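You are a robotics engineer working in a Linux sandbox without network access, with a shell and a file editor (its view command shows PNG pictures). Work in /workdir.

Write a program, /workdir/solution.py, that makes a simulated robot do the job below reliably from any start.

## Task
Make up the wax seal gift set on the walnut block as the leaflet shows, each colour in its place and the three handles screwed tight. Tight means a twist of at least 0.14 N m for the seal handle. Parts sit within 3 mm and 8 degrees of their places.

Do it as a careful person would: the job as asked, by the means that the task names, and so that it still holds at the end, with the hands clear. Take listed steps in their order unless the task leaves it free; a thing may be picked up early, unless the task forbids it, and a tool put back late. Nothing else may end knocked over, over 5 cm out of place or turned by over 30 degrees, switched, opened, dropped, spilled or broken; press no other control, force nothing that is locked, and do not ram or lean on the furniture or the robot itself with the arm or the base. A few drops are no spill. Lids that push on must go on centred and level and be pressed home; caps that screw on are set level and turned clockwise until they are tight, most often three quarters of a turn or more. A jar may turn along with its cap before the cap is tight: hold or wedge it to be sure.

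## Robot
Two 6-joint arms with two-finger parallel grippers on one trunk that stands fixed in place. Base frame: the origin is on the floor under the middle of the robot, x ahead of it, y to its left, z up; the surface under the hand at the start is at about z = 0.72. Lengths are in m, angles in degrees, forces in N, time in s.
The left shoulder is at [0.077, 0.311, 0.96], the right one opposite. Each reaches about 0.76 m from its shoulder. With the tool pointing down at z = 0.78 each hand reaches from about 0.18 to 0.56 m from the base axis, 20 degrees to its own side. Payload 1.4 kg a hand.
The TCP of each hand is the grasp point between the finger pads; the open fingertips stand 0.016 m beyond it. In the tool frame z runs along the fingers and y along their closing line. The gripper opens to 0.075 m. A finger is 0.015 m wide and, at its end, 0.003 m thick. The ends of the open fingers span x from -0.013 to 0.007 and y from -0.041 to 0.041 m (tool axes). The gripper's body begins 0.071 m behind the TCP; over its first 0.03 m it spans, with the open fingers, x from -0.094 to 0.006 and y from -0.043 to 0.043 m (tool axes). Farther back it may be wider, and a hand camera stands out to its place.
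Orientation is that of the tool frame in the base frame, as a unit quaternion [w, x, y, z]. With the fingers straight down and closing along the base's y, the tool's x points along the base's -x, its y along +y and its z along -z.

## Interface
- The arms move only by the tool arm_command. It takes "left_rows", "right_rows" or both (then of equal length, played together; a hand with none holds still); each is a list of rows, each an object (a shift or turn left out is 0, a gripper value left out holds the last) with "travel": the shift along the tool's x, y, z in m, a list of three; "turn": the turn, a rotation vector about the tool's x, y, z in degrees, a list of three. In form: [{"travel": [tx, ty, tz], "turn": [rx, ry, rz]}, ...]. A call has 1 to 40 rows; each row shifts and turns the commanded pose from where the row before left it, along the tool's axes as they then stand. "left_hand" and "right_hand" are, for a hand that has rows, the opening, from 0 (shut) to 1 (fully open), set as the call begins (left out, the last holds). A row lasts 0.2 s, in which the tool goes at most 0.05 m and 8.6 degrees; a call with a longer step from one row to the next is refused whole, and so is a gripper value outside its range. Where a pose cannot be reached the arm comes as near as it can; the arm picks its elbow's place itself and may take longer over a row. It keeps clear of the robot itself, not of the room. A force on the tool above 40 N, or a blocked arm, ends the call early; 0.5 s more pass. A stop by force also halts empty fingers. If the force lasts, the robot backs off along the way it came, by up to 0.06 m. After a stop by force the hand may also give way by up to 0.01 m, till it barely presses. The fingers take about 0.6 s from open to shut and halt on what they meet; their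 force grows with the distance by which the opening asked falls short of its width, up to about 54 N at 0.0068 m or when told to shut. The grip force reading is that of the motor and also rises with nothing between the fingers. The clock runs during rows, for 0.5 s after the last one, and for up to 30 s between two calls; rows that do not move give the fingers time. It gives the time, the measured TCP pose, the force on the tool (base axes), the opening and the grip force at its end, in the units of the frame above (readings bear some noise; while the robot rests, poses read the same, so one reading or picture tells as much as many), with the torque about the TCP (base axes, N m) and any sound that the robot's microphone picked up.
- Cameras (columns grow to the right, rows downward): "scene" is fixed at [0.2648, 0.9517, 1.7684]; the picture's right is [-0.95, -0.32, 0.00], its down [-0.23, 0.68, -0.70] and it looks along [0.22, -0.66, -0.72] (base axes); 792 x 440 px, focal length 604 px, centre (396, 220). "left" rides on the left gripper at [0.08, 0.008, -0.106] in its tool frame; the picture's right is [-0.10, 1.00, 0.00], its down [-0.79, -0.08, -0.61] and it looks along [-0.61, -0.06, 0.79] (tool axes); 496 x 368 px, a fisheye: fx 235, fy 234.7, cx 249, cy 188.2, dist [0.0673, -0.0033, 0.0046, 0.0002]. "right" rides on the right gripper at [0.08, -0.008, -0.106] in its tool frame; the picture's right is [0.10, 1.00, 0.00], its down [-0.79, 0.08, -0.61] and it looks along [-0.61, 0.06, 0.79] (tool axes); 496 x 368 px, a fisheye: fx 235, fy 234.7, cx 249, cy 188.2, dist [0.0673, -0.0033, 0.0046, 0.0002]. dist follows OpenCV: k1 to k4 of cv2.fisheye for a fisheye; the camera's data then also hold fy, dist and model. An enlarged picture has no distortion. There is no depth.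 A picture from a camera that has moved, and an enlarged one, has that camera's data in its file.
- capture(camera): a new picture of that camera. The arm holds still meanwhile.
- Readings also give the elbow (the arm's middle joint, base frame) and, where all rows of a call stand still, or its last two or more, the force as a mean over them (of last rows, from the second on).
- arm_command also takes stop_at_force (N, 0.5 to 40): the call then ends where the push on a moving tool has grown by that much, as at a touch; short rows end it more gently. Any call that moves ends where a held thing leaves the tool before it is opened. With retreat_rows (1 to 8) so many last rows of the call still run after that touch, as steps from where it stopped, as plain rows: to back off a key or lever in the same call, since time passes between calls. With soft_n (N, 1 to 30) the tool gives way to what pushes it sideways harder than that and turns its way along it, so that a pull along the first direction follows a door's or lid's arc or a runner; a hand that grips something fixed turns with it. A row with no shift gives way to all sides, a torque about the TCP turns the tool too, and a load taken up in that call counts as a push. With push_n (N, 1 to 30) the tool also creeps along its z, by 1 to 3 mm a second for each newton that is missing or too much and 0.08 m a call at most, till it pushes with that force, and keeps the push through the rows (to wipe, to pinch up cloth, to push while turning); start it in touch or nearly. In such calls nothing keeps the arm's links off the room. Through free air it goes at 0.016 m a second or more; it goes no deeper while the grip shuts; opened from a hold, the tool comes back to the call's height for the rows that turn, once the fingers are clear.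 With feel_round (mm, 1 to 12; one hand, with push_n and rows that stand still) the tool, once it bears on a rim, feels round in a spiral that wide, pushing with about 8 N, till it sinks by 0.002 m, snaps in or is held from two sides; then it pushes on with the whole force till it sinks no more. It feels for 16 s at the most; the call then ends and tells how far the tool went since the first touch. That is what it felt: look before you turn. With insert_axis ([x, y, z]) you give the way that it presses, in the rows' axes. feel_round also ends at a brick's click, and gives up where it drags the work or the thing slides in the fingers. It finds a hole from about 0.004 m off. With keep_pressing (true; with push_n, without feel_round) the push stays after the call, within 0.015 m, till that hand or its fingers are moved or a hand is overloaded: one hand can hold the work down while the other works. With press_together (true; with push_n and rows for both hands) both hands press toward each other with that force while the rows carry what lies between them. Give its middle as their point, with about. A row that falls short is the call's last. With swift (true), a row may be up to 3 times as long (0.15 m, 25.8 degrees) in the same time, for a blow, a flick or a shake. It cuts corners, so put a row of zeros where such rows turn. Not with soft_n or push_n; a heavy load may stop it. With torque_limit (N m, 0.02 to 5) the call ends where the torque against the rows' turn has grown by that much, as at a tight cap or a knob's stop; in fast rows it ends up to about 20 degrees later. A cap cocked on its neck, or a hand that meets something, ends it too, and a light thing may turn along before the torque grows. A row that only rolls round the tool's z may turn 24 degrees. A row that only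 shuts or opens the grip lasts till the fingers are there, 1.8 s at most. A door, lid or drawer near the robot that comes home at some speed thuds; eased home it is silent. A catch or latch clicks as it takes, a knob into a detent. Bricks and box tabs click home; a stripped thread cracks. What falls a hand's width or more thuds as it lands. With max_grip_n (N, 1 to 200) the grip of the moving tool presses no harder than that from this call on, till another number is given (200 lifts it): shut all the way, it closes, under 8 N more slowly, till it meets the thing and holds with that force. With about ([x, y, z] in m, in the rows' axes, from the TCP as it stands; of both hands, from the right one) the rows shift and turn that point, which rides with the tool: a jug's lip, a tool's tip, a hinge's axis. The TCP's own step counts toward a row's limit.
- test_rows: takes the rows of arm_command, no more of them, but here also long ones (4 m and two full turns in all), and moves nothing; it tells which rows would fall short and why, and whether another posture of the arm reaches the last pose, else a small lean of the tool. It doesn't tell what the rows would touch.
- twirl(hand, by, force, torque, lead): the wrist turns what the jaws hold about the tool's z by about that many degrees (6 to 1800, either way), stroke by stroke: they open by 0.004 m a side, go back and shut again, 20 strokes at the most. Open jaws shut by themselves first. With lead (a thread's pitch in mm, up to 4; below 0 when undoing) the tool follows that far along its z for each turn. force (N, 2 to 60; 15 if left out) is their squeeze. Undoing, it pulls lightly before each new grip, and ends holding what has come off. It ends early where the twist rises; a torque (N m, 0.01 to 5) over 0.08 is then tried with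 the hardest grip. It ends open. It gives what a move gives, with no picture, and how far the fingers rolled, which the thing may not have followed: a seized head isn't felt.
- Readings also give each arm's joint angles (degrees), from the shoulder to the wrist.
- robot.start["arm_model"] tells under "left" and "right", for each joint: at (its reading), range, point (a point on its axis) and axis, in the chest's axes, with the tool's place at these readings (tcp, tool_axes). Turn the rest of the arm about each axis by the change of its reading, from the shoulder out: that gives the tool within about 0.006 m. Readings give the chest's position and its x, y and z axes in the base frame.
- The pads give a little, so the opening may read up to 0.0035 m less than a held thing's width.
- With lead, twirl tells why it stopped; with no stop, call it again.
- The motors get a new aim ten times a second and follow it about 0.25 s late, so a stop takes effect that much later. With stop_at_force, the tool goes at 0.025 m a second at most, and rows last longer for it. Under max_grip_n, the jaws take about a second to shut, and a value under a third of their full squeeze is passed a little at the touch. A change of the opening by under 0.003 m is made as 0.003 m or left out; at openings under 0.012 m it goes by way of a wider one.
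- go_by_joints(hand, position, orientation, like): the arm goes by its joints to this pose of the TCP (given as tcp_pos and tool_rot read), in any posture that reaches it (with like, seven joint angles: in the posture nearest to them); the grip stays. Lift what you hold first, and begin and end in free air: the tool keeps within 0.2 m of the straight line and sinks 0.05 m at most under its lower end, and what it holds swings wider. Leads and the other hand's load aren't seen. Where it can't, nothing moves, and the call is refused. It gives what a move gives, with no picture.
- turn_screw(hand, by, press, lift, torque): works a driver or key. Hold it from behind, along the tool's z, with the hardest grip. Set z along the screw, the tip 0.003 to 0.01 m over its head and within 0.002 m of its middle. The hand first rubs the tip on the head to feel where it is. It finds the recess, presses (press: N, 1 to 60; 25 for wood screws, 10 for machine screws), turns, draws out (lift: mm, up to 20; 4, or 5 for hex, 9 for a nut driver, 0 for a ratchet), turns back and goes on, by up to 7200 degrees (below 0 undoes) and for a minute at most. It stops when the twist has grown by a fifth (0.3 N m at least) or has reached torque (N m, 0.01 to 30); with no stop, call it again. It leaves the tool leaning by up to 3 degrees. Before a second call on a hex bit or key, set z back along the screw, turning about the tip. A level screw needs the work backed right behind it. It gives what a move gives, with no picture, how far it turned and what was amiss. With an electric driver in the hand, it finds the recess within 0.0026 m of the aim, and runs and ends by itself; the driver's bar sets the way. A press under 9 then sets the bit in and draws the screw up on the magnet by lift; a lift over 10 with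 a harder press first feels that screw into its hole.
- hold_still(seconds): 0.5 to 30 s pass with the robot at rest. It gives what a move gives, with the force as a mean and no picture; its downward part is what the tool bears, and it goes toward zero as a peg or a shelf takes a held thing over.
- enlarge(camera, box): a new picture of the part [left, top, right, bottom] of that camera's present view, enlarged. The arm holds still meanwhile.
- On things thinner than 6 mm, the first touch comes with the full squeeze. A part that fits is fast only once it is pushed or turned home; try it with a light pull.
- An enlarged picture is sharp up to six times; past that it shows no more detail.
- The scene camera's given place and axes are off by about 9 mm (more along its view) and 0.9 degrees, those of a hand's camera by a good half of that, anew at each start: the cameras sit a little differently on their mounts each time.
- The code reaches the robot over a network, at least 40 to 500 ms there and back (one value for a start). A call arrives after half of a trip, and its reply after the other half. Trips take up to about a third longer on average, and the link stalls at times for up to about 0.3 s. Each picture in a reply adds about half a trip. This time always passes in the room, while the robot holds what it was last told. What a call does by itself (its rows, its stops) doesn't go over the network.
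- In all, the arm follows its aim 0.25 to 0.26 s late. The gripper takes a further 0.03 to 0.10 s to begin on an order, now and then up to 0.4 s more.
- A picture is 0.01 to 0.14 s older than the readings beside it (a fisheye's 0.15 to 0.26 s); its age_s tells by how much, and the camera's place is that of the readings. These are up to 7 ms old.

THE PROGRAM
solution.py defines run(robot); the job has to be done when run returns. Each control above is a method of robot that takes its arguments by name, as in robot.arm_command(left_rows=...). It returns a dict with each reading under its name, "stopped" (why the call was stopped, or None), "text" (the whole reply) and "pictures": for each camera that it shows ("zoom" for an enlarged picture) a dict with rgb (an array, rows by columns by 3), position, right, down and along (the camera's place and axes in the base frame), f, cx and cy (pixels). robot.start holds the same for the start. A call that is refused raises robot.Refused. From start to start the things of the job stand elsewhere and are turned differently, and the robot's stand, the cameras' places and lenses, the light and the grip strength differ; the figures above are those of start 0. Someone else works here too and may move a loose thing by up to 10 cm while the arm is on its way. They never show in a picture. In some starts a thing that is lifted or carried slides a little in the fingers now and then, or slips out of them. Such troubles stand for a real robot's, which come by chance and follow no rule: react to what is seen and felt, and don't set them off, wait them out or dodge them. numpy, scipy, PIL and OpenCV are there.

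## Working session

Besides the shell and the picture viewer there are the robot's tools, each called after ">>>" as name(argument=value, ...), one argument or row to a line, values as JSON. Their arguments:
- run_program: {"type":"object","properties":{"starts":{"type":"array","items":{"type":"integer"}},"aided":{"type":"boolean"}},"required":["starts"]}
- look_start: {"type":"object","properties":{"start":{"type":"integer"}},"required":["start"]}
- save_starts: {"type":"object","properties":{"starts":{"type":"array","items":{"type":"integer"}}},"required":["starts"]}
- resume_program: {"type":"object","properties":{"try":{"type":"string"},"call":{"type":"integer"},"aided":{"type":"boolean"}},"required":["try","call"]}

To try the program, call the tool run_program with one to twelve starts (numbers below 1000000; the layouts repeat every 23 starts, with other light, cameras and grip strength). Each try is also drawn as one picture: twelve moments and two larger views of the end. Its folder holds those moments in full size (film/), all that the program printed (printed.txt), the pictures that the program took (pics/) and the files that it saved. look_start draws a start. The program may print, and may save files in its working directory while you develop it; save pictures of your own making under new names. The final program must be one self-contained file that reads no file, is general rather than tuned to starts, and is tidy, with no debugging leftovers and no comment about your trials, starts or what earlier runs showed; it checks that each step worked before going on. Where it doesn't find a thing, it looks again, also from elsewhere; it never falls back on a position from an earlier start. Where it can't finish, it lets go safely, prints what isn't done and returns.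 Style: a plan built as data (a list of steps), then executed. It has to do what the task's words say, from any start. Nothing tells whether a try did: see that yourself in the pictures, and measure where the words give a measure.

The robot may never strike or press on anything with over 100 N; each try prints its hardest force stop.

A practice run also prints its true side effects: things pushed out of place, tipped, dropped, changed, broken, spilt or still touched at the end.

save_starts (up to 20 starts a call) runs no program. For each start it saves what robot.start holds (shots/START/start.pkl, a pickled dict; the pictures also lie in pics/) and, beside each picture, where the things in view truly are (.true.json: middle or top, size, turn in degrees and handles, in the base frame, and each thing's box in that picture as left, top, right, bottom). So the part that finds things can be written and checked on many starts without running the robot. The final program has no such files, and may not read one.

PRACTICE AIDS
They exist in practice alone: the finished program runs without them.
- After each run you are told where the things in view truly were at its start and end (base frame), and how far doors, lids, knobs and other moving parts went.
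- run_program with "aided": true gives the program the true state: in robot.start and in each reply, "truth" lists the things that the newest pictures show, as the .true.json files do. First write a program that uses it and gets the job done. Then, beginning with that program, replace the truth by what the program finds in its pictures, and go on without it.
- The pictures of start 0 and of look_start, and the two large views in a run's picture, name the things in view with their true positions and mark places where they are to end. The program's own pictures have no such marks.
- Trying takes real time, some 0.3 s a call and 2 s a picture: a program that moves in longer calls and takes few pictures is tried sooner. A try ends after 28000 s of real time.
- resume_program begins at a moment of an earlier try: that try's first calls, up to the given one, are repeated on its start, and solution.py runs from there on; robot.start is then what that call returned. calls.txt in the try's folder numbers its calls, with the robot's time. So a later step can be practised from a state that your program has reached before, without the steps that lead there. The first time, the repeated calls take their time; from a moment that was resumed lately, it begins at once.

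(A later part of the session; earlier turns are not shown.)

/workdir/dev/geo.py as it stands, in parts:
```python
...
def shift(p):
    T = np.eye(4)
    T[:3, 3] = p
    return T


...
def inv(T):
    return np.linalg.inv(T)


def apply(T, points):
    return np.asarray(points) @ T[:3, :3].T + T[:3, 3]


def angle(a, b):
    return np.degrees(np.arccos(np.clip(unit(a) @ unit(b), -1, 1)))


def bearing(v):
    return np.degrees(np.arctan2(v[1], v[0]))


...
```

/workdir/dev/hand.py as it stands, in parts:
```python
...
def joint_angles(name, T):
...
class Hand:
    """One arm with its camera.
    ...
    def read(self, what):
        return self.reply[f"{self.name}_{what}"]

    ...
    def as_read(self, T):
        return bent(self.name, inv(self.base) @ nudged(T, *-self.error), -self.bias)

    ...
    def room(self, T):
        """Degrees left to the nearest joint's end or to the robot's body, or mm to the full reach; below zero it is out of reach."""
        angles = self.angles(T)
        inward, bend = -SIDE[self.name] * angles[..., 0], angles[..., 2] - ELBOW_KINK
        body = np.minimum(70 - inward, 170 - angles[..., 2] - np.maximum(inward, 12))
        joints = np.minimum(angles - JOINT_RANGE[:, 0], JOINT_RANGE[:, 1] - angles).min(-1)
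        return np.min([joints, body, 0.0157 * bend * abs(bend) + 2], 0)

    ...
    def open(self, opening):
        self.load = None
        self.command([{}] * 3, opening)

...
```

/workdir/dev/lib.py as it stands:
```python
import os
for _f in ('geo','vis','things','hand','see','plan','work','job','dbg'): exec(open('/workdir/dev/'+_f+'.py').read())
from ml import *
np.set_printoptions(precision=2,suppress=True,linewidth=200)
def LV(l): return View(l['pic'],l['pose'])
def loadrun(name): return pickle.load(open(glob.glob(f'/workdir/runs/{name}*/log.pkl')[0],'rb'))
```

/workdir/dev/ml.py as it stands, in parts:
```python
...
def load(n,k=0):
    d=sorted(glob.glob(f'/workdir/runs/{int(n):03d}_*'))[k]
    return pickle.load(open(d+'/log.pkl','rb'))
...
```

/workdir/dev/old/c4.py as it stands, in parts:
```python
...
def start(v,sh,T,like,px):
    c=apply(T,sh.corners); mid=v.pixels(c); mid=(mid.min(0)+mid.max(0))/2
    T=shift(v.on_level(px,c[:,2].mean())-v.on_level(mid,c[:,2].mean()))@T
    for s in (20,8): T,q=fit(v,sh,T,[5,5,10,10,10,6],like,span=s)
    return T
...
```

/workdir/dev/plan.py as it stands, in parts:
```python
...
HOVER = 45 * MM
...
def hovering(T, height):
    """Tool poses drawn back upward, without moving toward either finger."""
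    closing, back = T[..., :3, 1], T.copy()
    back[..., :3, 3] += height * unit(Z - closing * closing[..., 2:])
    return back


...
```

>>> run_program(
  starts=[22,160,147,170],
  aided=true,
)

```text
start 22: the program ran to its end; ended at 1348 s after 692 calls; force stops 7, the hardest at 40 N; side effects: none; picture: runs/043_start22/film.png
truly, at the start (base frame, m): square seal die middle [0.644, -0.204, 0.739], turned 54.0 degrees; hexagonal seal die middle [0.65, -0.374, 0.737], turned 77.0 degrees; triangular seal die middle [0.372, -0.284, 0.734], turned 46.0 degrees; sealing wax stick middle [0.457, 0.232, 0.736], turned -33.0 degrees; sealing wax stick middle [0.538, 0.226, 0.736], turned -23.0 degrees; sealing wax stick middle [0.452, 0.354, 0.727], turned 88.0 degrees; sealing wax stick middle [0.381, 0.069, 0.734], turned -132.0 degrees; tea light middle [0.609, 0.295, 0.737], turned 23.0 degrees; seal handle middle [0.489, -0.251, 0.741], turned 176.0 degrees; seal handle middle [0.386, -0.173, 0.736], turned -177.0 degrees; seal handle middle [0.309, -0.096, 0.732], turned -158.0 degrees; walnut gift block middle [0.515, -0.025, 0.738], turned -90.0 degrees; seal set kit board middle [0.515, -0.025, 0.732], turned -90.0 degrees
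truly, at the end (base frame, m): square seal die middle [0.552, -0.064, 0.753], turned 87.0 degrees; hexagonal seal die middle [0.552, -0.124, 0.753], turned 146.0 degrees; triangular seal die middle [0.481, -0.068, 0.753], turned 150.0 degrees; sealing wax stick middle [0.457, 0.232, 0.736], turned -33.0 degrees; sealing wax stick middle [0.538, 0.226, 0.736], turned -23.0 degrees; sealing wax stick middle [0.452, 0.354, 0.727], turned 88.0 degrees; sealing wax stick middle [0.38, 0.07, 0.734], turned -133.0 degrees; tea light middle [0.48, -0.121, 0.749], turned 5.0 degrees; seal handle middle [0.552, -0.064, 0.795], turned -91.0 degrees; seal handle middle [0.552, -0.124, 0.795], turned -133.0 degrees; seal handle middle [0.309, -0.096, 0.732], turned -158.0 degrees; walnut gift block middle [0.516, -0.024, 0.738], turned -90.0 degrees; seal set kit board middle [0.515, -0.025, 0.732], turned -90.0 degrees; forme leaflet middle [0.921, -0.285, 0.853], turned 90.0 degrees
Setback on the way to the pink handle tight on the hexagonal die: the right arm was stopped: stopped in row 13 (right hand): the force on the tool passed its limit at 40 N (the readings are from after the stop); the commanded pose is now the measured one
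Setback on the way to the pink handle tight on the hexagonal die: the right arm was stopped: stopped in row 10 (right hand): the force on the tool passed its limit at 40 N (the readings are from after the stop); the commanded pose is now the measured one
Setback on the way to the pink handle tight on the hexagonal die: the right arm was stopped: stopped in row 11 (right hand): the force on the tool passed its limit at 40 N (the readings are from after the stop); the commanded pose is now the measured one
dev limit on setbacks

start 160: the program ran to its end; ended at 1460 s after 691 calls; force stops 0; side effects: none; picture: runs/043_start160/film.png
truly, at the start (base frame, m): square seal die middle [0.644, -0.204, 0.739], turned 54.0 degrees; hexagonal seal die middle [0.65, -0.374, 0.737], turned 77.0 degrees; triangular seal die middle [0.372, -0.284, 0.734], turned 46.0 degrees; sealing wax stick middle [0.457, 0.232, 0.736], turned -33.0 degrees; sealing wax stick middle [0.538, 0.226, 0.736], turned -23.0 degrees; sealing wax stick middle [0.452, 0.354, 0.727], turned 88.0 degrees; sealing wax stick middle [0.381, 0.069, 0.734], turned -132.0 degrees; tea light middle [0.609, 0.295, 0.737], turned 23.0 degrees; seal handle middle [0.489, -0.251, 0.741], turned 176.0 degrees; seal handle middle [0.386, -0.173, 0.736], turned -177.0 degrees; seal handle middle [0.309, -0.096, 0.732], turned -158.0 degrees; walnut gift block middle [0.515, -0.025, 0.738], turned -90.0 degrees; seal set kit board middle [0.515, -0.025, 0.732], turned -90.0 degrees
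truly, at the end (base frame, m): square seal die middle [0.553, -0.064, 0.753], turned 87.0 degrees; hexagonal seal die middle [0.553, -0.124, 0.753], turned 145.0 degrees; triangular seal die middle [0.482, -0.068, 0.753], turned 150.0 degrees; sealing wax stick middle [0.458, 0.233, 0.736], turned -33.0 degrees; sealing wax stick middle [0.539, 0.227, 0.736], turned -23.0 degrees; sealing wax stick middle [0.452, 0.354, 0.727], turned 88.0 degrees; sealing wax stick middle [0.379, 0.07, 0.734], turned -133.0 degrees; tea light middle [0.481, -0.122, 0.749], turned -4.0 degrees; seal handle middle [0.553, -0.064, 0.795], turned -120.0 degrees; seal handle middle [0.553, -0.124, 0.795], turned -134.0 degrees; seal handle middle [0.309, -0.096, 0.732], turned -158.0 degrees; round stamp middle [0.46, -0.72, 0.736], turned -90.0 degrees; folded blue t-shirt middle [0.29, -0.797, 0.751], turned -89.0 degrees; folded blue t-shirt middle [0.294, -0.804, 0.73], turned -91.0 degrees
truly, parts that move: embossing roller carrier plate slides from 0 (shut) to 250 (open) mm: 0 at the start, 0 to 0 on the way, 0 at the end
Setback on the way to the square die in the square pocket: the fingers have missed the square die
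Setback on the way to the teal handle tight on the square die: the teal handle does not go in

start 147: the program ran to its end; ended at 1401 s after 694 calls; force stops 0; side effects: none; picture: runs/043_start147/film.png
truly, at the start (base frame, m): square seal die middle [0.613, -0.263, 0.741], turned 133.0 degrees; hexagonal seal die middle [0.428, -0.148, 0.741], turned -24.0 degrees; triangular seal die middle [0.371, 0.122, 0.732], turned 66.0 degrees; sealing wax stick middle [0.53, 0.33, 0.736], turned -92.0 degrees; sealing wax stick middle [0.382, 0.199, 0.734], turned 32.0 degrees; sealing wax stick middle [0.375, 0.401, 0.726], turned 40.0 degrees; sealing wax stick middle [0.467, 0.392, 0.736], turned 145.0 degrees; tea light middle [0.56, 0.375, 0.737], turned -84.0 degrees; seal handle middle [0.503, -0.245, 0.743], turned -175.0 degrees; seal handle middle [0.488, -0.156, 0.741], turned -23.0 degrees; seal handle middle [0.737, -0.053, 0.732], turned 7.0 degrees; walnut gift block middle [0.515, 0.025, 0.738], turned -90.0 degrees; folded blue t-shirt middle [0.29, -0.747, 0.751], turned -89.0 degrees; seal set kit board middle [0.515, 0.025, 0.732], turned -90.0 degrees; round stamp middle [0.46, -0.67, 0.736], turned -90.0 degrees; folded blue t-shirt middle [0.294, -0.754, 0.73], turned -91.0 degrees
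truly, at the end (base frame, m): square seal die middle [0.552, -0.015, 0.753], turned 87.0 degrees; hexagonal seal die middle [0.552, -0.075, 0.753], turned -94.0 degrees; triangular seal die middle [0.483, -0.019, 0.753], turned 150.0 degrees; sealing wax stick middle [0.531, 0.33, 0.736], turned -92.0 degrees; sealing wax stick middle [0.381, 0.199, 0.733], turned 30.0 degrees; sealing wax stick middle [0.375, 0.401, 0.726], turned 40.0 degrees; sealing wax stick middle [0.468, 0.392, 0.736], turned 145.0 degrees; tea light middle [0.481, -0.074, 0.749], turned -145.0 degrees; seal handle middle [0.552, -0.015, 0.795], turned 169.0 degrees; seal handle middle [0.552, -0.075, 0.795], turned -48.0 degrees; seal handle middle [0.287, 0.284, 0.732], turned -164.0 degrees; folded blue t-shirt middle [0.29, -0.747, 0.751], turned -89.0 degrees; round stamp middle [0.46, -0.67, 0.736], turned -90.0 degrees; folded blue t-shirt middle [0.294, -0.754, 0.73], turned -91.0 degrees

start 170: the program ran to its end; ended at 1512 s after 709 calls; force stops 0; side effects: none; picture: runs/043_start170/film.png
truly, at the start (base frame, m): square seal die middle [0.613, -0.263, 0.741], turned 133.0 degrees; hexagonal seal die middle [0.428, -0.148, 0.741], turned -24.0 degrees; triangular seal die middle [0.371, 0.122, 0.732], turned 66.0 degrees; sealing wax stick middle [0.53, 0.33, 0.736], turned -92.0 degrees; sealing wax stick middle [0.382, 0.199, 0.734], turned 32.0 degrees; sealing wax stick middle [0.375, 0.401, 0.726], turned 40.0 degrees; sealing wax stick middle [0.467, 0.392, 0.736], turned 145.0 degrees; tea light middle [0.56, 0.375, 0.737], turned -84.0 degrees; seal handle middle [0.503, -0.245, 0.743], turned -175.0 degrees; seal handle middle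 [0.488, -0.156, 0.741], turned -23.0 degrees; seal handle middle [0.737, -0.053, 0.732], turned 7.0 degrees; round stamp middle [0.46, -0.67, 0.736], turned -90.0 degrees; folded blue t-shirt middle [0.29, -0.747, 0.751], turned -89.0 degrees; walnut gift block middle [0.515, 0.025, 0.738], turned -90.0 degrees; seal set kit board middle [0.515, 0.025, 0.732], turned -90.0 degrees; folded blue t-shirt middle [0.294, -0.754, 0.73], turned -91.0 degrees
truly, at the end (base frame, m): square seal die middle [0.552, -0.015, 0.753], turned 87.0 degrees; hexagonal seal die middle [0.552, -0.075, 0.753], turned -95.0 degrees; triangular seal die middle [0.482, -0.02, 0.753], turned 150.0 degrees; sealing wax stick middle [0.531, 0.33, 0.736], turned -92.0 degrees; sealing wax stick middle [0.381, 0.199, 0.733], turned 30.0 degrees; sealing wax stick middle [0.375, 0.401, 0.726], turned 40.0 degrees; sealing wax stick middle [0.468, 0.392, 0.736], turned 145.0 degrees; tea light middle [0.481, -0.073, 0.749], turned -130.0 degrees; seal handle middle [0.552, -0.015, 0.795], turned -130.0 degrees; seal handle middle [0.552, -0.075, 0.795], turned -52.0 degrees; seal handle middle [0.284, 0.278, 0.732], turned -25.0 degrees; folded blue t-shirt middle [0.29, -0.747, 0.751], turned -89.0 degrees; round stamp middle [0.46, -0.67, 0.736], turned -90.0 degrees; folded blue t-shirt middle [0.294, -0.754, 0.73], turned -91.0 degrees
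Setback on the way to the handles within easy reach: there is no way to grip the yellow handle
Setback on the way to the teal handle tight on the square die: the teal handle does not go in
```

```bash
cd /workdir/dev; awk '/STEP 14 /{p=1} p' /workdir/runs/043_start22/trace.txt | grep -v "loc q\|anchor\|board q\|fit \|see \|take" | cut -c1-200 | awk '/stroke/{q=1} q' | head -90
```

```text
439  883  stroke right 150 lean10
442  892   gap 4.0 err [-5.8 -3.1 -1.2] F [-4.1, -1.9, -0.7] M [0.01, -0.05, -0.04]
446  897   gap 3.3 err [-7.2 -1.9 -1.1] F [2.2, 0.7, 0.4] M [-0.04, -0.01, -0.01]
449  902   gap 3.0 err [-6.3 -5.1 -2.7] F [4.3, 1.0, -1.0] M [-0.02, -0.01, -0.06]
452  908   gap 3.4 err [-7.8 -5.8 -1.7] F [-4.2, -1.9, 0.0] M [-0.01, 0.02, 0.02]
453  910   shut w25.3 g49.9 F [5.4, 2.1, 3.7]
455  917   pressed [-0.8  1.2  5. ] [ 0.5 -0.1  0.5] F [2.6, 1.0, 7.8] M [-0.04, 0.0, 0.08] w25.3
457  919   gap 2.7 err [-7.5 -2.3 -0.4] F [-5.2, -2.4, -0.5] M [0.04, -0.02, 0.02]
460  929   shut w25.5 g50.3 F [4.4, 2.3, 1.2]
463  937   pressed [-0.9  0.9  3. ] [0.3 0.  0.7] F [5.2, 1.7, 5.1] M [0.0, 0.04, 0.06] w25.5
465  938   gap 2.3 err [-6.8 -2.  -0.6] F [1.5, 0.9, 0.5] M [-0.06, 0.03, 0.0]
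469  949   shut w25.3 g49.9 F [4.8, 2.3, 4.1]
472  957   pressed [-1.1 -0.7  4.1] [ 0.2 -0.2  0.7] F [2.5, 1.4, 7.2] M [-0.14, 0.14, 0.08] w25.3
474  959   gap 1.9 err [-6.3 -3.5 -0.5] F [-5.0, -1.9, -0.6] M [0.01, -0.02, 0.02]
477  969   shut w25.5 g50.1 F [-5.2, -3.3, -1.8]
479  976   pressed [0.3 1.4 1.9] [ 0.5 -0.2  0.8] F [3.7, 1.0, 3.7] M [-0.01, -0.03, 0.04] w25.5
481  977   gap 1.2 err [-6.6 -2.5 -0.7] F [0.6, 0.2, 0.3] M [0.05, -0.04, 0.05]
485  988   shut w25.5 g49.6 F [2.7, 0.4, 0.5]
487  992   pressed [-2.2 -1.8  1.8] [-0.1  0.3  0.6] F [-5.6, -2.1, 0.1] M [-0.05, 0.03, 0.07] w25.5
489  995   pressed [-0.9 -0.5  1.6] [0.  0.2 0.9] F [-5.3, -2.0, -1.0] M [0.0, 0.0, 0.05] w25.5
491  998   pressed [-0.4  0.2  1.8] [0.3 0.  1.1] F [2.9, 0.6, 1.9] M [0.02, 0.02, 0.01] w25.5
493 1001   pressed [-0.4  0.7  2.2] [ 0.5 -0.2  0.8] F [4.5, 2.6, 3.9] M [-0.01, 0.01, 0.03] w25.5
496 1005   pressed [0.1 1.3 2.2] [ 0.6 -0.2  0.9] F [-5.2, -1.2, -0.4] M [0.05, -0.04, 0.07] w25.5
498 1007   gap 0.6 err [-6.9 -2.  -1.6] F [4.4, 1.9, -1.0] M [0.01, 0.01, 0.03]
502 1018   shut w25.3 g49.9 F [0.6, 0.9, 0.1]
504 1021   pressed [-1.9 -1.4  2.4] [-0.2  0.1  0.9] F [4.4, 1.0, 2.4] M [0.01, 0.08, 0.01] w25.3
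506 1024   pressed [-0.4 -0.7  2.1] [-0.1  0.1  0.9] F [-6.3, -2.8, -0.1] M [0.02, -0.03, 0.03] w25.3
508 1027   pressed [ 0.1 -0.3  2.3] [0.1 0.  1.2] F [3.5, 1.6, 4.1] M [0.05, 0.01, 0.03] w25.3
510 1031   pressed [-0.7  0.9  2.3] [ 0.4 -0.   1. ] F [1.0, 0.5, 3.2] M [0.02, -0.03, 0.06] w25.3
512 1034   pressed [-0.6  1.   2.6] [ 0.5 -0.2  1. ] F [3.9, 1.4, 3.6] M [-0.02, -0.04, 0.06] w25.3
514 1035   gap 0.1 err [-6.8 -1.7 -0.6] F [0.6, 1.9, 1.3] M [-0.01, 0.06, 0.0]
517 1045   shut w25.3 g49.7 F [5.6, 1.0, 4.1]
519 1048   pressed [ 2.  -1.7  4.8] [-0.2 -0.3  0.8] F [-6.7, -2.0, 3.7] M [-0.02, -0.03, 0.04] w25.3
521 1052   pressed [ 1.8 -1.4  4.3] [-0.4 -0.5  1.1] F [-5.3, -2.6, 2.8] M [-0.07, -0.08, 0.03] w25.3
523 1055   pressed [ 0.4 -1.5  4.5] [-0.4 -0.5  1. ] F [2.9, 0.6, 6.5] M [-0.14, 0.06, 0.06] w25.3
525 1058   pressed [-0.4 -1.   4.3] [ 0.  -0.2  1.3] F [-5.6, -1.6, 5.3] M [-0.09, 0.09, 0.05] w25.3
527 1061   pressed [-1.1 -0.4  4.8] [ 0.  -0.   1.2] F [-3.8, -2.3, 5.3] M [-0.14, 0.11, 0.03] w25.3
529 1062   gap 0.0 err [-7.  -2.8 -0.3] F [-3.9, -1.4, -0.4] M [0.02, 0.05, 0.03]
533 1073   shut w25.3 g49.7 F [-2.3, -1.0, -0.5]
535 1076   pressed [-1.7 -1.4  1.7] [-0.1 -0.   0.8] F [-2.3, -1.0, 1.4] M [-0.01, 0.04, 0.05] w25.3
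537 1080   pressed [ 0.  -0.1  1.7] [0.  0.1 1. ] F [-4.5, -1.3, 0.0] M [0.02, 0.01, 0.02] w25.3
539 1083   pressed [0.1 0.2 1.7] [ 0.5 -0.2  1. ] F [4.2, 1.5, 2.5] M [0.01, 0.03, 0.01] w25.3
541 1086   pressed [-0.   0.6  1.7] [ 0.5 -0.2  1. ] F [2.7, 1.3, 4.4] M [0.05, 0.01, 0.02] w25.3
543 1089   pressed [-0.3  1.6  2.1] [ 0.4 -0.3  1. ] F [-5.4, -1.5, 0.0] M [0.05, -0.06, 0.05] w25.3
545 1091   gap 0.0 err [-7.3 -1.9 -1.5] F [5.1, 2.0, -0.6] M [-0.02, -0.01, 0.05]
548 1100   shut w25.3 g49.4 F [-4.8, -2.8, -0.7]
550 1104   pressed [-0.2 -1.6  1.8] [-0.2 -0.1  0.7] F [-6.3, -2.7, 0.5] M [0.0, -0.02, 0.02] w25.3
553 1108   pressed [ 0.3 -0.8  1.4] [-0.1 -0.2  1. ] F [0.7, 0.0, 2.9] M [0.03, 0.02, 0.06] w25.3
555 1111   pressed [-0.3 -0.2  1.2] [-0.  -0.2  0.9] F [4.9, 2.2, 3.4] M [-0.02, 0.01, 0.04] w25.3
557 1114   pressed [-0.2  0.2  1.8] [ 0.3 -0.   0.8] F [-0.1, -0.5, 2.8] M [0.01, -0.03, 0.0] w25.3
559 1118   pressed [-0.8  0.6  1.9] [ 0.4 -0.1  0.9] F [3.0, 2.0, 4.2] M [-0.06, -0.02, 0.05] w25.3
561 1119   gap 0.0 err [-6.8 -2.3 -0.4] F [-6.3, -0.7, -1.3] M [0.03, -0.04, 0.03]
565 1130   shut w25.3 g50.0 F [-4.1, -0.7, 0.2]
567 1133   pressed [-1.2 -1.4  1.1] [-0.   0.3  0.7] F [-5.6, -2.3, -0.6] M [-0.04, 0.01, 0.07] w25.3
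569 1136   pressed [-1.  -0.5  0.9] [ 0.1 -0.   0.8] F [6.2, 2.7, 2.4] M [0.02, 0.07, 0.06] w25.3
571 1140   pressed [1.  0.5 1.3] [ 0.3 -0.1  0.8] F [0.5, 0.9, 0.2] M [0.05, 0.05, 0.03] w25.3
573 1143   pressed [0.4 0.5 1.4] [ 0.6 -0.2  0.8] F [5.1, 1.8, 2.5] M [-0.02, 0.0, 0.03] w25.3
575 1146   pressed [0.5 1.4 1.7] [ 0.5 -0.3  1.6] F [-1.2, -1.0, 0.5] M [0.02, -0.01, 0.18] w25.3
577 1147   gap 0.0 err [-7.2 -1.9 -0.9] F [2.3, 0.2, 0.8] M [0.05, -0.02, 0.06]
580 1157   shut w25.3 g50.5 F [5.9, 1.4, 2.2]
582 1160   pressed [-0.  -1.9  2.1] [-0.2 -0.2  3. ] F [4.3, 0.5, 5.1] M [-0.05, 0.07, 0.42] w25.3
584 1162   gap 0.0 err [-7.5 -3.5 -0.3] F [-4.0, -1.6, -0.2] M [-0.01, 0.01, 0.01]
587 1168   shut w25.3 g49.6 F [-5.1, -2.2, 0.4]
589 1171   pressed [ 0.8 -1.1  2. ] [-0.2 -0.2  3.2] F [-6.1, -3.0, 2.5] M [-0.03, -0.02, 0.44] w25.3
591 1173   gap 0.0 err [-7.8 -3.  -1.7] F [5.2, 2.3, 0.1] M [0.0, 0.01, 0.03]
592 1177   ! right F [ 1.   0.6 -2.7] stopped in row 13 (right hand): the force on the tool passed its limit at 40 N (the readings are from after the stop); the commanded pose is now the measured one 
592 1177 SETBACK the right arm was stopped: stopped in row 13 (right hand): the force on the tool passed its limit at 40 N (the readings are from after the stop); the commanded pose is now the measure
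592 1177 RECOVER 
594 1181   ! right F [ 0.2  0.6 -1. ] stopped in row 8 (right hand): the force on the tool passed its limit at 40 N (the readings are from after the stop); the commanded pose is now the measured one s
594 1181 SETBACK the right arm was stopped: stopped in row 8 (right hand): the force on the tool passed its limit at 40 N (the readings are from after the stop); the commanded pose is now the measured
594 1181 STEP 14 the pink handle tight on the hexagonal die cpu 85
597 1187  sits pink handle True 0.6
597 1187  stroke right 150 lean10
600 1194   gap 0.0 err [-7.7 -2.5 -1.6] F [-5.2, -1.7, -0.2] M [0.01, 0.0, 0.02]
604 1198   gap 0.0 err [-8.1 -2.3 -1.6] F [3.7, 1.6, -0.1] M [0.02, 0.02, 0.02]
608 1205   gap 0.0 err [-6.8 -5.6 -1.7] F [-3.2, -0.7, -0.1] M [-0.04, -0.03, 0.0]
611 1211   gap 0.0 err [-8.8 -6.3 -0.8] F [-0.5, 0.0, -0.4] M [0.01, 0.0, -0.02]
612 1213   shut w25.5 g50.1 F [-1.2, -0.7, -0.3]
614 1217   pressed [ 0.8 -0.4  2.1] [ 0.  -0.4  2.6] F [4.7, 1.4, 3.3] M [0.03, -0.01, 0.39] w25.3
616 1218   gap 0.0 err [-9.  -3.5 -0.6] F [-4.8, -0.9, -0.3] M [0.0, 0.0, 0.04]
620 1225   shut w25.3 g50.2 F [-5.0, -2.1, 0.3]
623 1230   pressed [ 0.8 -0.7  2.7] [ 0.  -0.4  2.8] F [3.3, 0.5, 4.7] M [-0.01, -0.02, 0.39] w25.3
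625 1231   gap 0.0 err [-8.4 -2.8 -0.4] F [-4.0, -0.2, -0.5] M [0.04, -0.01, -0.02]
626 1235   ! right F [ 1.7  0.2 -1.6] stopped in row 10 (right hand): the force on the tool passed its limit at 40 N (the readings are from after the stop); the commanded pose is now the measured one 
626 1235 SETBACK the right arm was stopped: stopped in row 10 (right hand): the force on the tool passed its limit at 40 N (the readings are from after the stop); the commanded pose is now the measure
626 1235 RECOVER 
627 1236   ! right F [4.5 1.6 0.2] stopped in row 1 (right hand): the force on the tool passed its limit at 40 N (the readings are from after the stop); the commanded pose is now the measured one stop
627 1236 SETBACK the right arm was stopped: stopped in row 1 (right hand): the force on the tool passed its limit at 40 N (the readings are from after the stop); the commanded pose is now the measured
627 1236 STEP 14 the pink handle tight on the hexagonal die cpu 87
631 1243  sits pink handle True 0.7
```

```bash
cd /workdir/dev; cat > c87.py <<'E'
"""elbow angles where the withdrawal after screwing ends, and the straightest elbows seen in pictures"""
from ov import *
import sys,re
S=pickle.load(open('/workdir/shots/0/start.pkl','rb'))
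class R: start=S
for run in sys.argv[1:]:
  for d in sorted(glob.glob('/workdir/runs/%03d_start*'%int(run))):
    L=pickle.load(open(d+'/log.pkl','rb')); V={v['call']:v for v in L['views']}
    lines=open(d+'/trace.txt').read().split('\n'); out=[]
    for i,l in enumerate(lines):
        if ' gap ' in l:
            nxt=[x for x in lines[i+1:i+4] if 'settle' not in x][0]
            if 'STEP' in nxt or 'stopped' in nxt:
                v=V[int(l.split()[0])]; h=Hand(R,v['hand']); h.base,h.bias,h.error=v['base'],v['bias'],v['error']; T=v['pose']@inv(v['mount'])
                a=[joint_angles(h.name,h.as_read(P))[2] for P in (T,hovering(T,HOVER),T@shift(-HOVER*Z))]
                out.append('%.0f>%.0f/%.0f r%.0f%s'%(*a,h.room(hovering(T,HOVER)),' STOP'*('stopped' in nxt)))
    low=sorted(v['joints'][3] for v in L['views'])[:4]
    print(d.split('/')[-1],' | '.join(out),' straightest',np.round(low))
E
OMP_NUM_THREADS=1 python3 c87.py 43 41 40 39; grep -h "stopped" /workdir/runs/043_start22/trace.txt | grep '!' | cut -c1-70
```

```text
043_start147 74>70/82 r34  straightest [30. 37. 42. 43.]
043_start160 73>67/74 r46  straightest [18. 34. 35. 36.]
043_start170 72>68/80 r34  straightest [18. 24. 36. 37.]
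043_start22 74>68/75 r48 | 51>41/46 r14 STOP | 50>39/45 r12 STOP | 49>39/44 r12 STOP | 50>39/45 r12 STOP  straightest [32. 37. 38. 38.]
041_start115 82>78/90 r36 | 78>74/83 r52 | 68>62/68 r28  straightest [40. 43. 43. 43.]
041_start118 79>74/84 r41 | 75>71/83 r39 | 56>47/51 r14  straightest [38. 40. 41. 41.]
041_start119 66>60/67 r35 | 56>48/54 r20 | 71>65/68 r26  straightest [37. 38. 41. 41.]
041_start120 68>62/69 r38 | 47>36/41 r10 | 73>66/69 r27  straightest [39. 39. 40. 40.]
041_start123 73>68/78 r44 | 78>73/80 r51 | 52>43/47 r15  straightest [42. 42. 42. 43.]
041_start125 72>66/73 r42 | 72>67/77 r37 | 68>62/64 r26  straightest [40. 44. 45. 46.]
041_start130 71>66/73 r42 | 73>68/80 r40 | 69>63/66 r28  straightest [42. 43. 44. 45.]
041_start131 67>63/77 r40 | 62>57/73 r32 | 69>63/72 r37  straightest [35. 36. 40. 41.]
041_start133 80>76/86 r37 | 77>73/83 r46 | 49>39/44 r12  straightest [43. 45. 46. 46.]
041_start134 66>62/76 r38 | 68>63/77 r40 | 75>71/79 r37  straightest [44. 44. 45. 45.]
040_start103 72>68/80 r45 | 64>59/74 r34 | 66>60/67 r35  straightest [40. 42. 42. 42.]
040_start104 76>72/83 r37 | 76>72/82 r45 | 54>46/52 r18  straightest [26. 35. 39. 42.]
040_start108 68>63/77 r40 | 71>67/81 r46 | 80>75/83 r34  straightest [35. 39. 41. 43.]
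040_start113 54>45/51 r17 | 55>46/50 r18 | 76>70/72 r32  straightest [34. 35. 36. 37.]
040_start81 77>73/83 r37 | 77>73/83 r45 | 54>45/51 r17  straightest [38. 41. 43. 43.]
040_start85 68>63/77 r41 | 71>68/82 r46 | 80>75/83 r34  straightest [37. 37. 42. 43.]
040_start86 79>75/85 r37 | 79>75/85 r46 | 47>36/41 r10  straightest [41. 44. 46. 46.]
040_start90 56>48/53 r20 | 55>47/51 r19 | 76>70/72 r32  straightest [36. 39. 40. 40.]
040_start98 79>75/85 r44 | 70>64/72 r42 | 47>37/42 r10  straightest [39. 40. 42. 42.]
040_start99 82>78/87 r51 | 74>69/76 r44 | 61>54/57 r21  straightest [43. 43. 45. 45.]
039_start101 74>70/82 r33 | 78>75/86 r50 | 72>66/73 r29  straightest [39. 41. 43. 46.]
039_start104   straightest [46. 49. 49. 51.]
039_start105 79>74/85 r45 | 83>78/86 r52 | 46>34/40 r8  straightest [36. 41. 42. 42.]
039_start106 72>68/80 r44 | 65>60/75 r36 | 67>61/68 r37  straightest [43. 44. 45. 45.]
039_start108 67>63/77 r40 | 70>66/81 r46 | 69>63/72 r37  straightest [36. 38. 41. 42.]
039_start111 66>62/76 r38 | 67>62/77 r39 | 79>74/82 r35  straightest [41. 43. 45. 45.]
039_start112 78>74/85 r44 | 76>71/80 r50 | 52>44/50 r16  straightest [40. 42. 42. 42.]
039_start113 56>48/54 r20 | 54>46/50 r18  straightest [36. 38. 39. 40.]
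039_start93 77>73/83 r45 | 70>65/73 r43 | 56>48/54 r20  straightest [41. 41. 42. 42.]
039_start94 76>72/83 r39 | 80>76/86 r46 | 54>45/51 r17  straightest [39. 41. 41. 42.]
592 1177   ! right F [ 1.   0.6 -2.7] stopped in row 13 (right hand): 
594 1181   ! right F [ 0.2  0.6 -1. ] stopped in row 8 (right hand): t
626 1235   ! right F [ 1.7  0.2 -1.6] stopped in row 10 (right hand): 
627 1236   ! right F [4.5 1.6 0.2] stopped in row 1 (right hand): the 
660 1291   ! right F [-4.1 -2.2 -3.2] stopped in row 11 (right hand): 
662 1296   ! right F [-3.8 -0.2 -2.8] stopped in row 10 (right hand): 
692 1348   ! right F [-2.7 -0.7 -1.3] stopped in row 12 (right hand): 
```

```bash
cd /workdir/dev; f() { awk "/STEP $2 /,/STEP $3 /" /workdir/runs/043_start$1/trace.txt | grep -v "loc q\|anchor\|board q" | cut -c1-170 | head -$4; echo ------; }; f 170 12 13 50; f 147 12 13 30
```

```text
182  316 STEP 12 the handles within easy reach cpu 56
188  331    see yellow ha 0.71 [226 -78 -16] t83
188  331  RAKE left cost 15.2 n5 lean68 room4 at [226.1 -78.1 -15.7]
194  355    see yellow ha 0.66 [232 -78 -14] t85 TRUE[-10   0  -2] t84
194  355  RAKE left cost 16.2 n3 lean68 room5 at [232.2 -77.9 -14.2]
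198  367  DRAWN
203  382    see yellow ha 0.67 [220 -78 -16] t85
203  382  take left  cost inf w27 open49 lean65 roll-0 skew0 room-933
203  382 SETBACK there is no way to grip the yellow handle
203  382 RECOVER 
206  396 STEP 12 the handles within easy reach cpu 75
209  400    see yellow ha 0.70 [220 -80 -16] t84
209  400  RAKE left cost 14.4 n7 lean68 room3 at [220.3 -79.5 -16.1]
215  424    see yellow ha 0.62 [225 -79 -14] t86 TRUE[-10   0  -2] t84
215  424  RAKE left cost 15.2 n5 lean68 room5 at [225.1 -78.6 -14. ]
219  437  DRAWN
225  452    see yellow ha 0.71 [202 -74 -16] t83
225  452  RAKE left cost 12.2 n11 lean62 room5 at [201.7 -74.4 -15.7]
230  475    see yellow ha 0.73 [200 -76 -15] t85 TRUE[-2  1 -1] t83
230  475  RAKE left cost 12.3 n11 lean62 room4 at [200.  -76.1 -14.9]
235  492  DRAWN
241  507    see yellow ha 0.46 [159 -54 -14] t80 TRUE[-3 -1 -2] t84
241  507  take right MAKESHIFT cost 10.0 w27 open33 lean56 roll43 skew0 room22
244  522    see yellow ha 0.50 [157 -52 -16] t84 TRUE[-1 -3  0] t84
244  522  take left MAKESHIFT cost 8.2 w27 open39 lean48 roll-32 skew0 room19
249  538    see yellow ha 0.59 [157 -61 -16] t85 TRUE[-1  6  0] t84
249  538  take left MAKESHIFT cost 6.0 w27 open39 lean48 roll-31 skew0 room15
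254  548   pressed [-0.8 -3.   3.1] [-0.7  0.1 -0.3] F [-0.9, 0.4, 5.6] M [0.02, 0.15, 0.0] w39.0
256  550   pressed [-0.6 -3.5  5.3] [-0.8 -0.  -0.4] F [-7.8, 3.8, 7.1] M [0.06, 0.16, -0.02] w39.0
257  550   ! left F [-8.4  5.   9.9]  
258  551   ! left F [-8.4  4.4  8.9]  
258  551   pressed [-0.5 -4.   6.8] [-0.8  0.1 -0.4] F [-8.4, 4.4, 8.9] M [0.07, 0.25, -0.04] w39.0
259  552   ! left F [-9.3  4.9 11.6]  
260  553   ! left F [-9.4  5.1 11.9]  
260  553   pressed [-0.7 -4.4  8.2] [-1.1  0.2 -0.7] F [-9.4, 5.1, 11.9] M [0.06, 0.29, -0.11] w39.0
261  555   shut w25.4 g35.5 F [-0.3, -0.7, 1.9]
263  558   lag [-2.1 -0.4 -6.3]
264  558    fit yellow handle q0.77 at [151.5 -99.2   9.7] t79.8 moved [ 6.2 -1.7  3.1] [-0.6  5.5  0.6] TRUE[-2  6 -1] t83
264  558  put False [-240.4  223.1  -17.8] r[-64.5 -18.5 -46.2]
267  566    fit yellow handle q0.82 at [-239.4  223.8   26.1] t65.4 moved [-0.7  0.4  0.4] [0.2 0.3 0.7] TRUE[4 0 4] t71
267  566    fit yellow handle q0.81 at [-240.   223.8   24.7] t64.4 moved [0.4 0.7 0.1] [-0.1  0.1 -0. ] TRUE[4 0 5] t71
272  573   pressed [0.4 0.4 1. ] [ 0.2 -0.  -0.3] F [-0.3, -0.6, 0.7] M [0.03, 0.04, -0.01] w25.4
275  576 STEP 13 the teal handle tight on the square die cpu 106
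------
199  343 STEP 12 the handles within easy reach cpu 80
204  356    see yellow ha 0.71 [226 -77 -16] t84
204  356  RAKE left cost 14.9 n6 lean68 room3 at [226.4 -77.2 -16. ]
210  378    see yellow ha 0.75 [229 -79 -15] t86 TRUE[-7  1 -1] t84
210  378  RAKE left cost 15.7 n4 lean68 room4 at [229.1 -78.9 -14.6]
215  391  DRAWN
220  405    see yellow ha 0.68 [219 -77 -16] t83
220  405  take left MAKESHIFT cost 37.3 w27 open39 lean70 roll-68 skew0 room15
227  429    see yellow ha 0.36 [221 -87 -15] t84
227  429  RAKE right cost 14.4 n6 lean68 room4 at [220.6 -87.3 -15.2]
233  447    see yellow ha 0.59 [217 -77 -16] t83 TRUE[-1 -2  0] t83
233  447  RAKE left cost 13.8 n8 lean68 room3 at [217.3 -77.4 -15.8]
238  463    see yellow ha 0.65 [217 -79 -15] t85 TRUE[-1  0 -1] t83
238  463  RAKE left cost 14.2 n7 lean68 room4 at [216.5 -79.5 -15.5]
242  476  DRAWN
245  483    see yellow ha 0.73 [198 -77 -15] t87
245  483  RAKE left cost 12.5 n10 lean62 room5 at [198.1 -76.9 -15.5]
249  498    see yellow ha 0.77 [194 -72 -15] t85 TRUE[ 0  0 -1] t84
249  498  RAKE left cost 11.8 n11 lean62 room7 at [194.5 -72.3 -15.5]
253  512  DRAWN
259  526    see yellow ha 0.53 [151 -52 -16] t83 TRUE[-4 -4  0] t83
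259  526  take left MAKESHIFT cost 8.7 w27 open39 lean44 roll-36 skew0 room19
264  547    see yellow ha 0.70 [148 -62 -16] t85 TRUE[-1  6  0] t83
264  547  take left MAKESHIFT cost 7.8 w27 open33 lean45 roll-36 skew0 room20
268  554   pressed [ 1. -3.  4.] [-0.7 -0.2 -0. ] F [-5.8, 3.1, 4.1] M [0.0, 0.03, 0.06] w33.0
270  556   pressed [ 1.8 -3.2  6.3] [-0.6 -0.3  0.1] F [-7.1, 3.1, 7.0] M [0.05, 0.14, 0.0] w33.0
272  558   pressed [ 1.8 -3.3  7.7] [-0.6 -0.3  0.1] F [-4.9, 1.9, 9.3] M [0.08, 0.25, 0.02] w33.0
273  559   shut w25.4 g34.9 F [0.7, -0.2, 3.6]
275  562   lag [-2.5  0.7 -5.4]
276  562    fit yellow handle q0.68 at [131.  -94.7  14.8] t85.0 moved [ 0.6 -3.  -3.9] [-1.9  7.2  1.5] TRUE[ 1  5 -3] t84
------
```

```bash
cd /workdir/dev; cat > c88.py <<'E'
from ov import *
import sys,re
S=pickle.load(open('/workdir/shots/0/start.pkl','rb'))
class R: start=S
for run in sys.argv[1:]:
  for d in sorted(glob.glob('/workdir/runs/%03d_start*'%int(run))):
    L=pickle.load(open(d+'/log.pkl','rb')); V={v['call']:v for v in L['views']}
    lines=open(d+'/trace.txt').read().split('\n'); out=[]
    for i,l in enumerate(lines):
        if ' gap ' in l:
            nxt=[x for x in lines[i+1:i+4] if 'settle' not in x][0]
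            if 'STEP' in nxt or 'stopped' in nxt:
                v=V[int(l.split()[0])]; h=Hand(R,v['hand']); h.base,h.bias,h.error=v['base'],v['bias'],v['error']; T=v['pose']@inv(v['mount'])
                a=[joint_angles(h.name,h.as_read(P)) for P in (T,hovering(T,HOVER))]
                if a[1][2]<48: print(d.split('/')[-1],h.name,l.split()[0],a[0].round(),a[1].round(),'lean%.0f head%.0f'%(angle(T[:3,2],-Z),bearing(T[:3,2])),'cam',(apply(inv(h.base),v['pose'][:3,3])*1000).round(),' STOP'*('stopped' in nxt))
E
OMP_NUM_THREADS=1 python3 c88.py 43 41 40 39; ls /workdir/runs/043_start22/film; grep -n "" /workdir/runs/043_start22/calls.txt | sed -n '590,597p'
```

```text
043_start22 right 591 [ 21.  59.  51.  57.   7. -42.] [ 21.  59.  41.  67.   7. -42.] lean10 head67 cam [ 502. -237.  913.]  STOP
043_start22 right 625 [ 21.  59.  50.  57.   8. -42.] [ 21.  59.  39.  68.   8. -42.] lean10 head66 cam [ 504. -237.  918.]  STOP
043_start22 right 659 [ 21.  60.  49.  58.   8. -42.] [ 21.  60.  39.  68.   8. -42.] lean10 head68 cam [ 505. -237.  915.]  STOP
043_start22 right 691 [ 21.  59.  50.  57.   8. -42.] [ 21.  59.  39.  68.   8. -42.] lean10 head67 cam [ 505. -237.  916.]  STOP
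041_start118 left 1010 [-25.  57.  56.  64.   8. -43.] [-25.  56.  47.  74.   8. -43.] lean10 head24 cam [404.  57. 904.] 
041_start119 right 799 [ 14.  57.  56.  56.  11. -43.] [ 14.  56.  48.  65.  11. -43.] lean15 head56 cam [ 493. -252.  904.] 
041_start120 right 698 [ 16.  62.  47.  64.   7. -42.] [ 16.  62.  36.  74.   7. -42.] lean10 head65 cam [ 506. -287.  914.] 
041_start123 right 940 [ 35.  58.  52.  58.   9. -43.] [ 36.  58.  43.  68.   9. -43.] lean10 head78 cam [ 448. -104.  914.] 
041_start133 left 862 [-31.  60.  49.  64.   7. -42.] [-31.  60.  39.  74.   7. -42.] lean10 head15 cam [372.  12. 913.] 
040_start104 left 959 [-32.  58.  54.  60.  12. -45.] [-32.  57.  46.  69.  12. -45.] lean15 head14 cam [404.  31. 900.] 
040_start113 right 608 [ 22.  57.  54.  54.   8. -44.] [ 22.  57.  45.  64.   8. -44.] lean15 head68 cam [ 490. -219.  909.] 
040_start113 right 775 [ 17.  57.  55.  57.   4. -44.] [ 17.  56.  46.  67.   4. -44.] lean9 head63 cam [ 484. -265.  918.] 
040_start81 left 880 [-32.  58.  54.  60.  12. -46.] [-32.  57.  45.  70.  12. -46.] lean16 head16 cam [396.  26. 904.] 
040_start86 left 862 [-30.  61.  47.  65.   6. -42.] [-30.  62.  36.  76.   6. -42.] lean9 head12 cam [385.  14. 916.] 
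040_start90 right 524 [ 22.  57.  56.  52.   9. -45.] [ 22.  56.  48.  61.   9. -45.] lean15 head68 cam [ 492. -210.  894.] 
040_start90 right 696 [ 17.  57.  55.  56.   5. -44.] [ 17.  56.  47.  66.   5. -44.] lean10 head62 cam [ 488. -255.  906.] 
040_start98 right 1048 [ 36.  61.  47.  61.   6. -43.] [ 36.  61.  37.  72.   6. -43.] lean10 head80 cam [ 459. -108.  919.] 
039_start105 right 944 [ 35.  62.  46.  63.   8. -44.] [ 35.  63.  34.  74.   8. -44.] lean10 head80 cam [ 469. -113.  921.] 
039_start112 right 847 [ 33.  60.  52.  59.  13. -46.] [ 33.  59.  44.  68.  13. -46.] lean15 head82 cam [ 468. -107.  893.] 
039_start113 right 540 [ 22.  56.  56.  52.   8. -45.] [ 22.  55.  48.  61.   8. -45.] lean15 head67 cam [ 488. -218.  907.] 
039_start113 right 708 [ 17.  57.  54.  57.   4. -45.] [ 17.  56.  46.  67.   4. -45.] lean10 head61 cam [ 486. -263.  920.] 
039_start93 right 899 [ 33.  57.  56.  55.  13. -42.] [ 33.  55.  48.  65.  13. -42.] lean16 head80 cam [ 468. -130.  899.] 
039_start94 left 941 [-30.  59.  54.  61.   8. -46.] [-30.  58.  45.  70.   8. -46.] lean15 head15 cam [405.  42. 892.] 
00_0s.png
01_42s.png
02_97s.png
03_143s.png
04_205s.png
05_294s.png
06_449s.png
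07_645s.png
08_795s.png
09_935s.png
10_1157s.png
11_1348s.png
590:590 1172.9 s arm_command
591:591 1173.2 s enlarge
592:592 1177.1 s arm_command
593:593 1178.5 s arm_command
594:594 1180.7 s arm_command
595:595 1185.8 s arm_command
596:596 1186.8 s arm_command
597:597 1187.1 s enlarge
```

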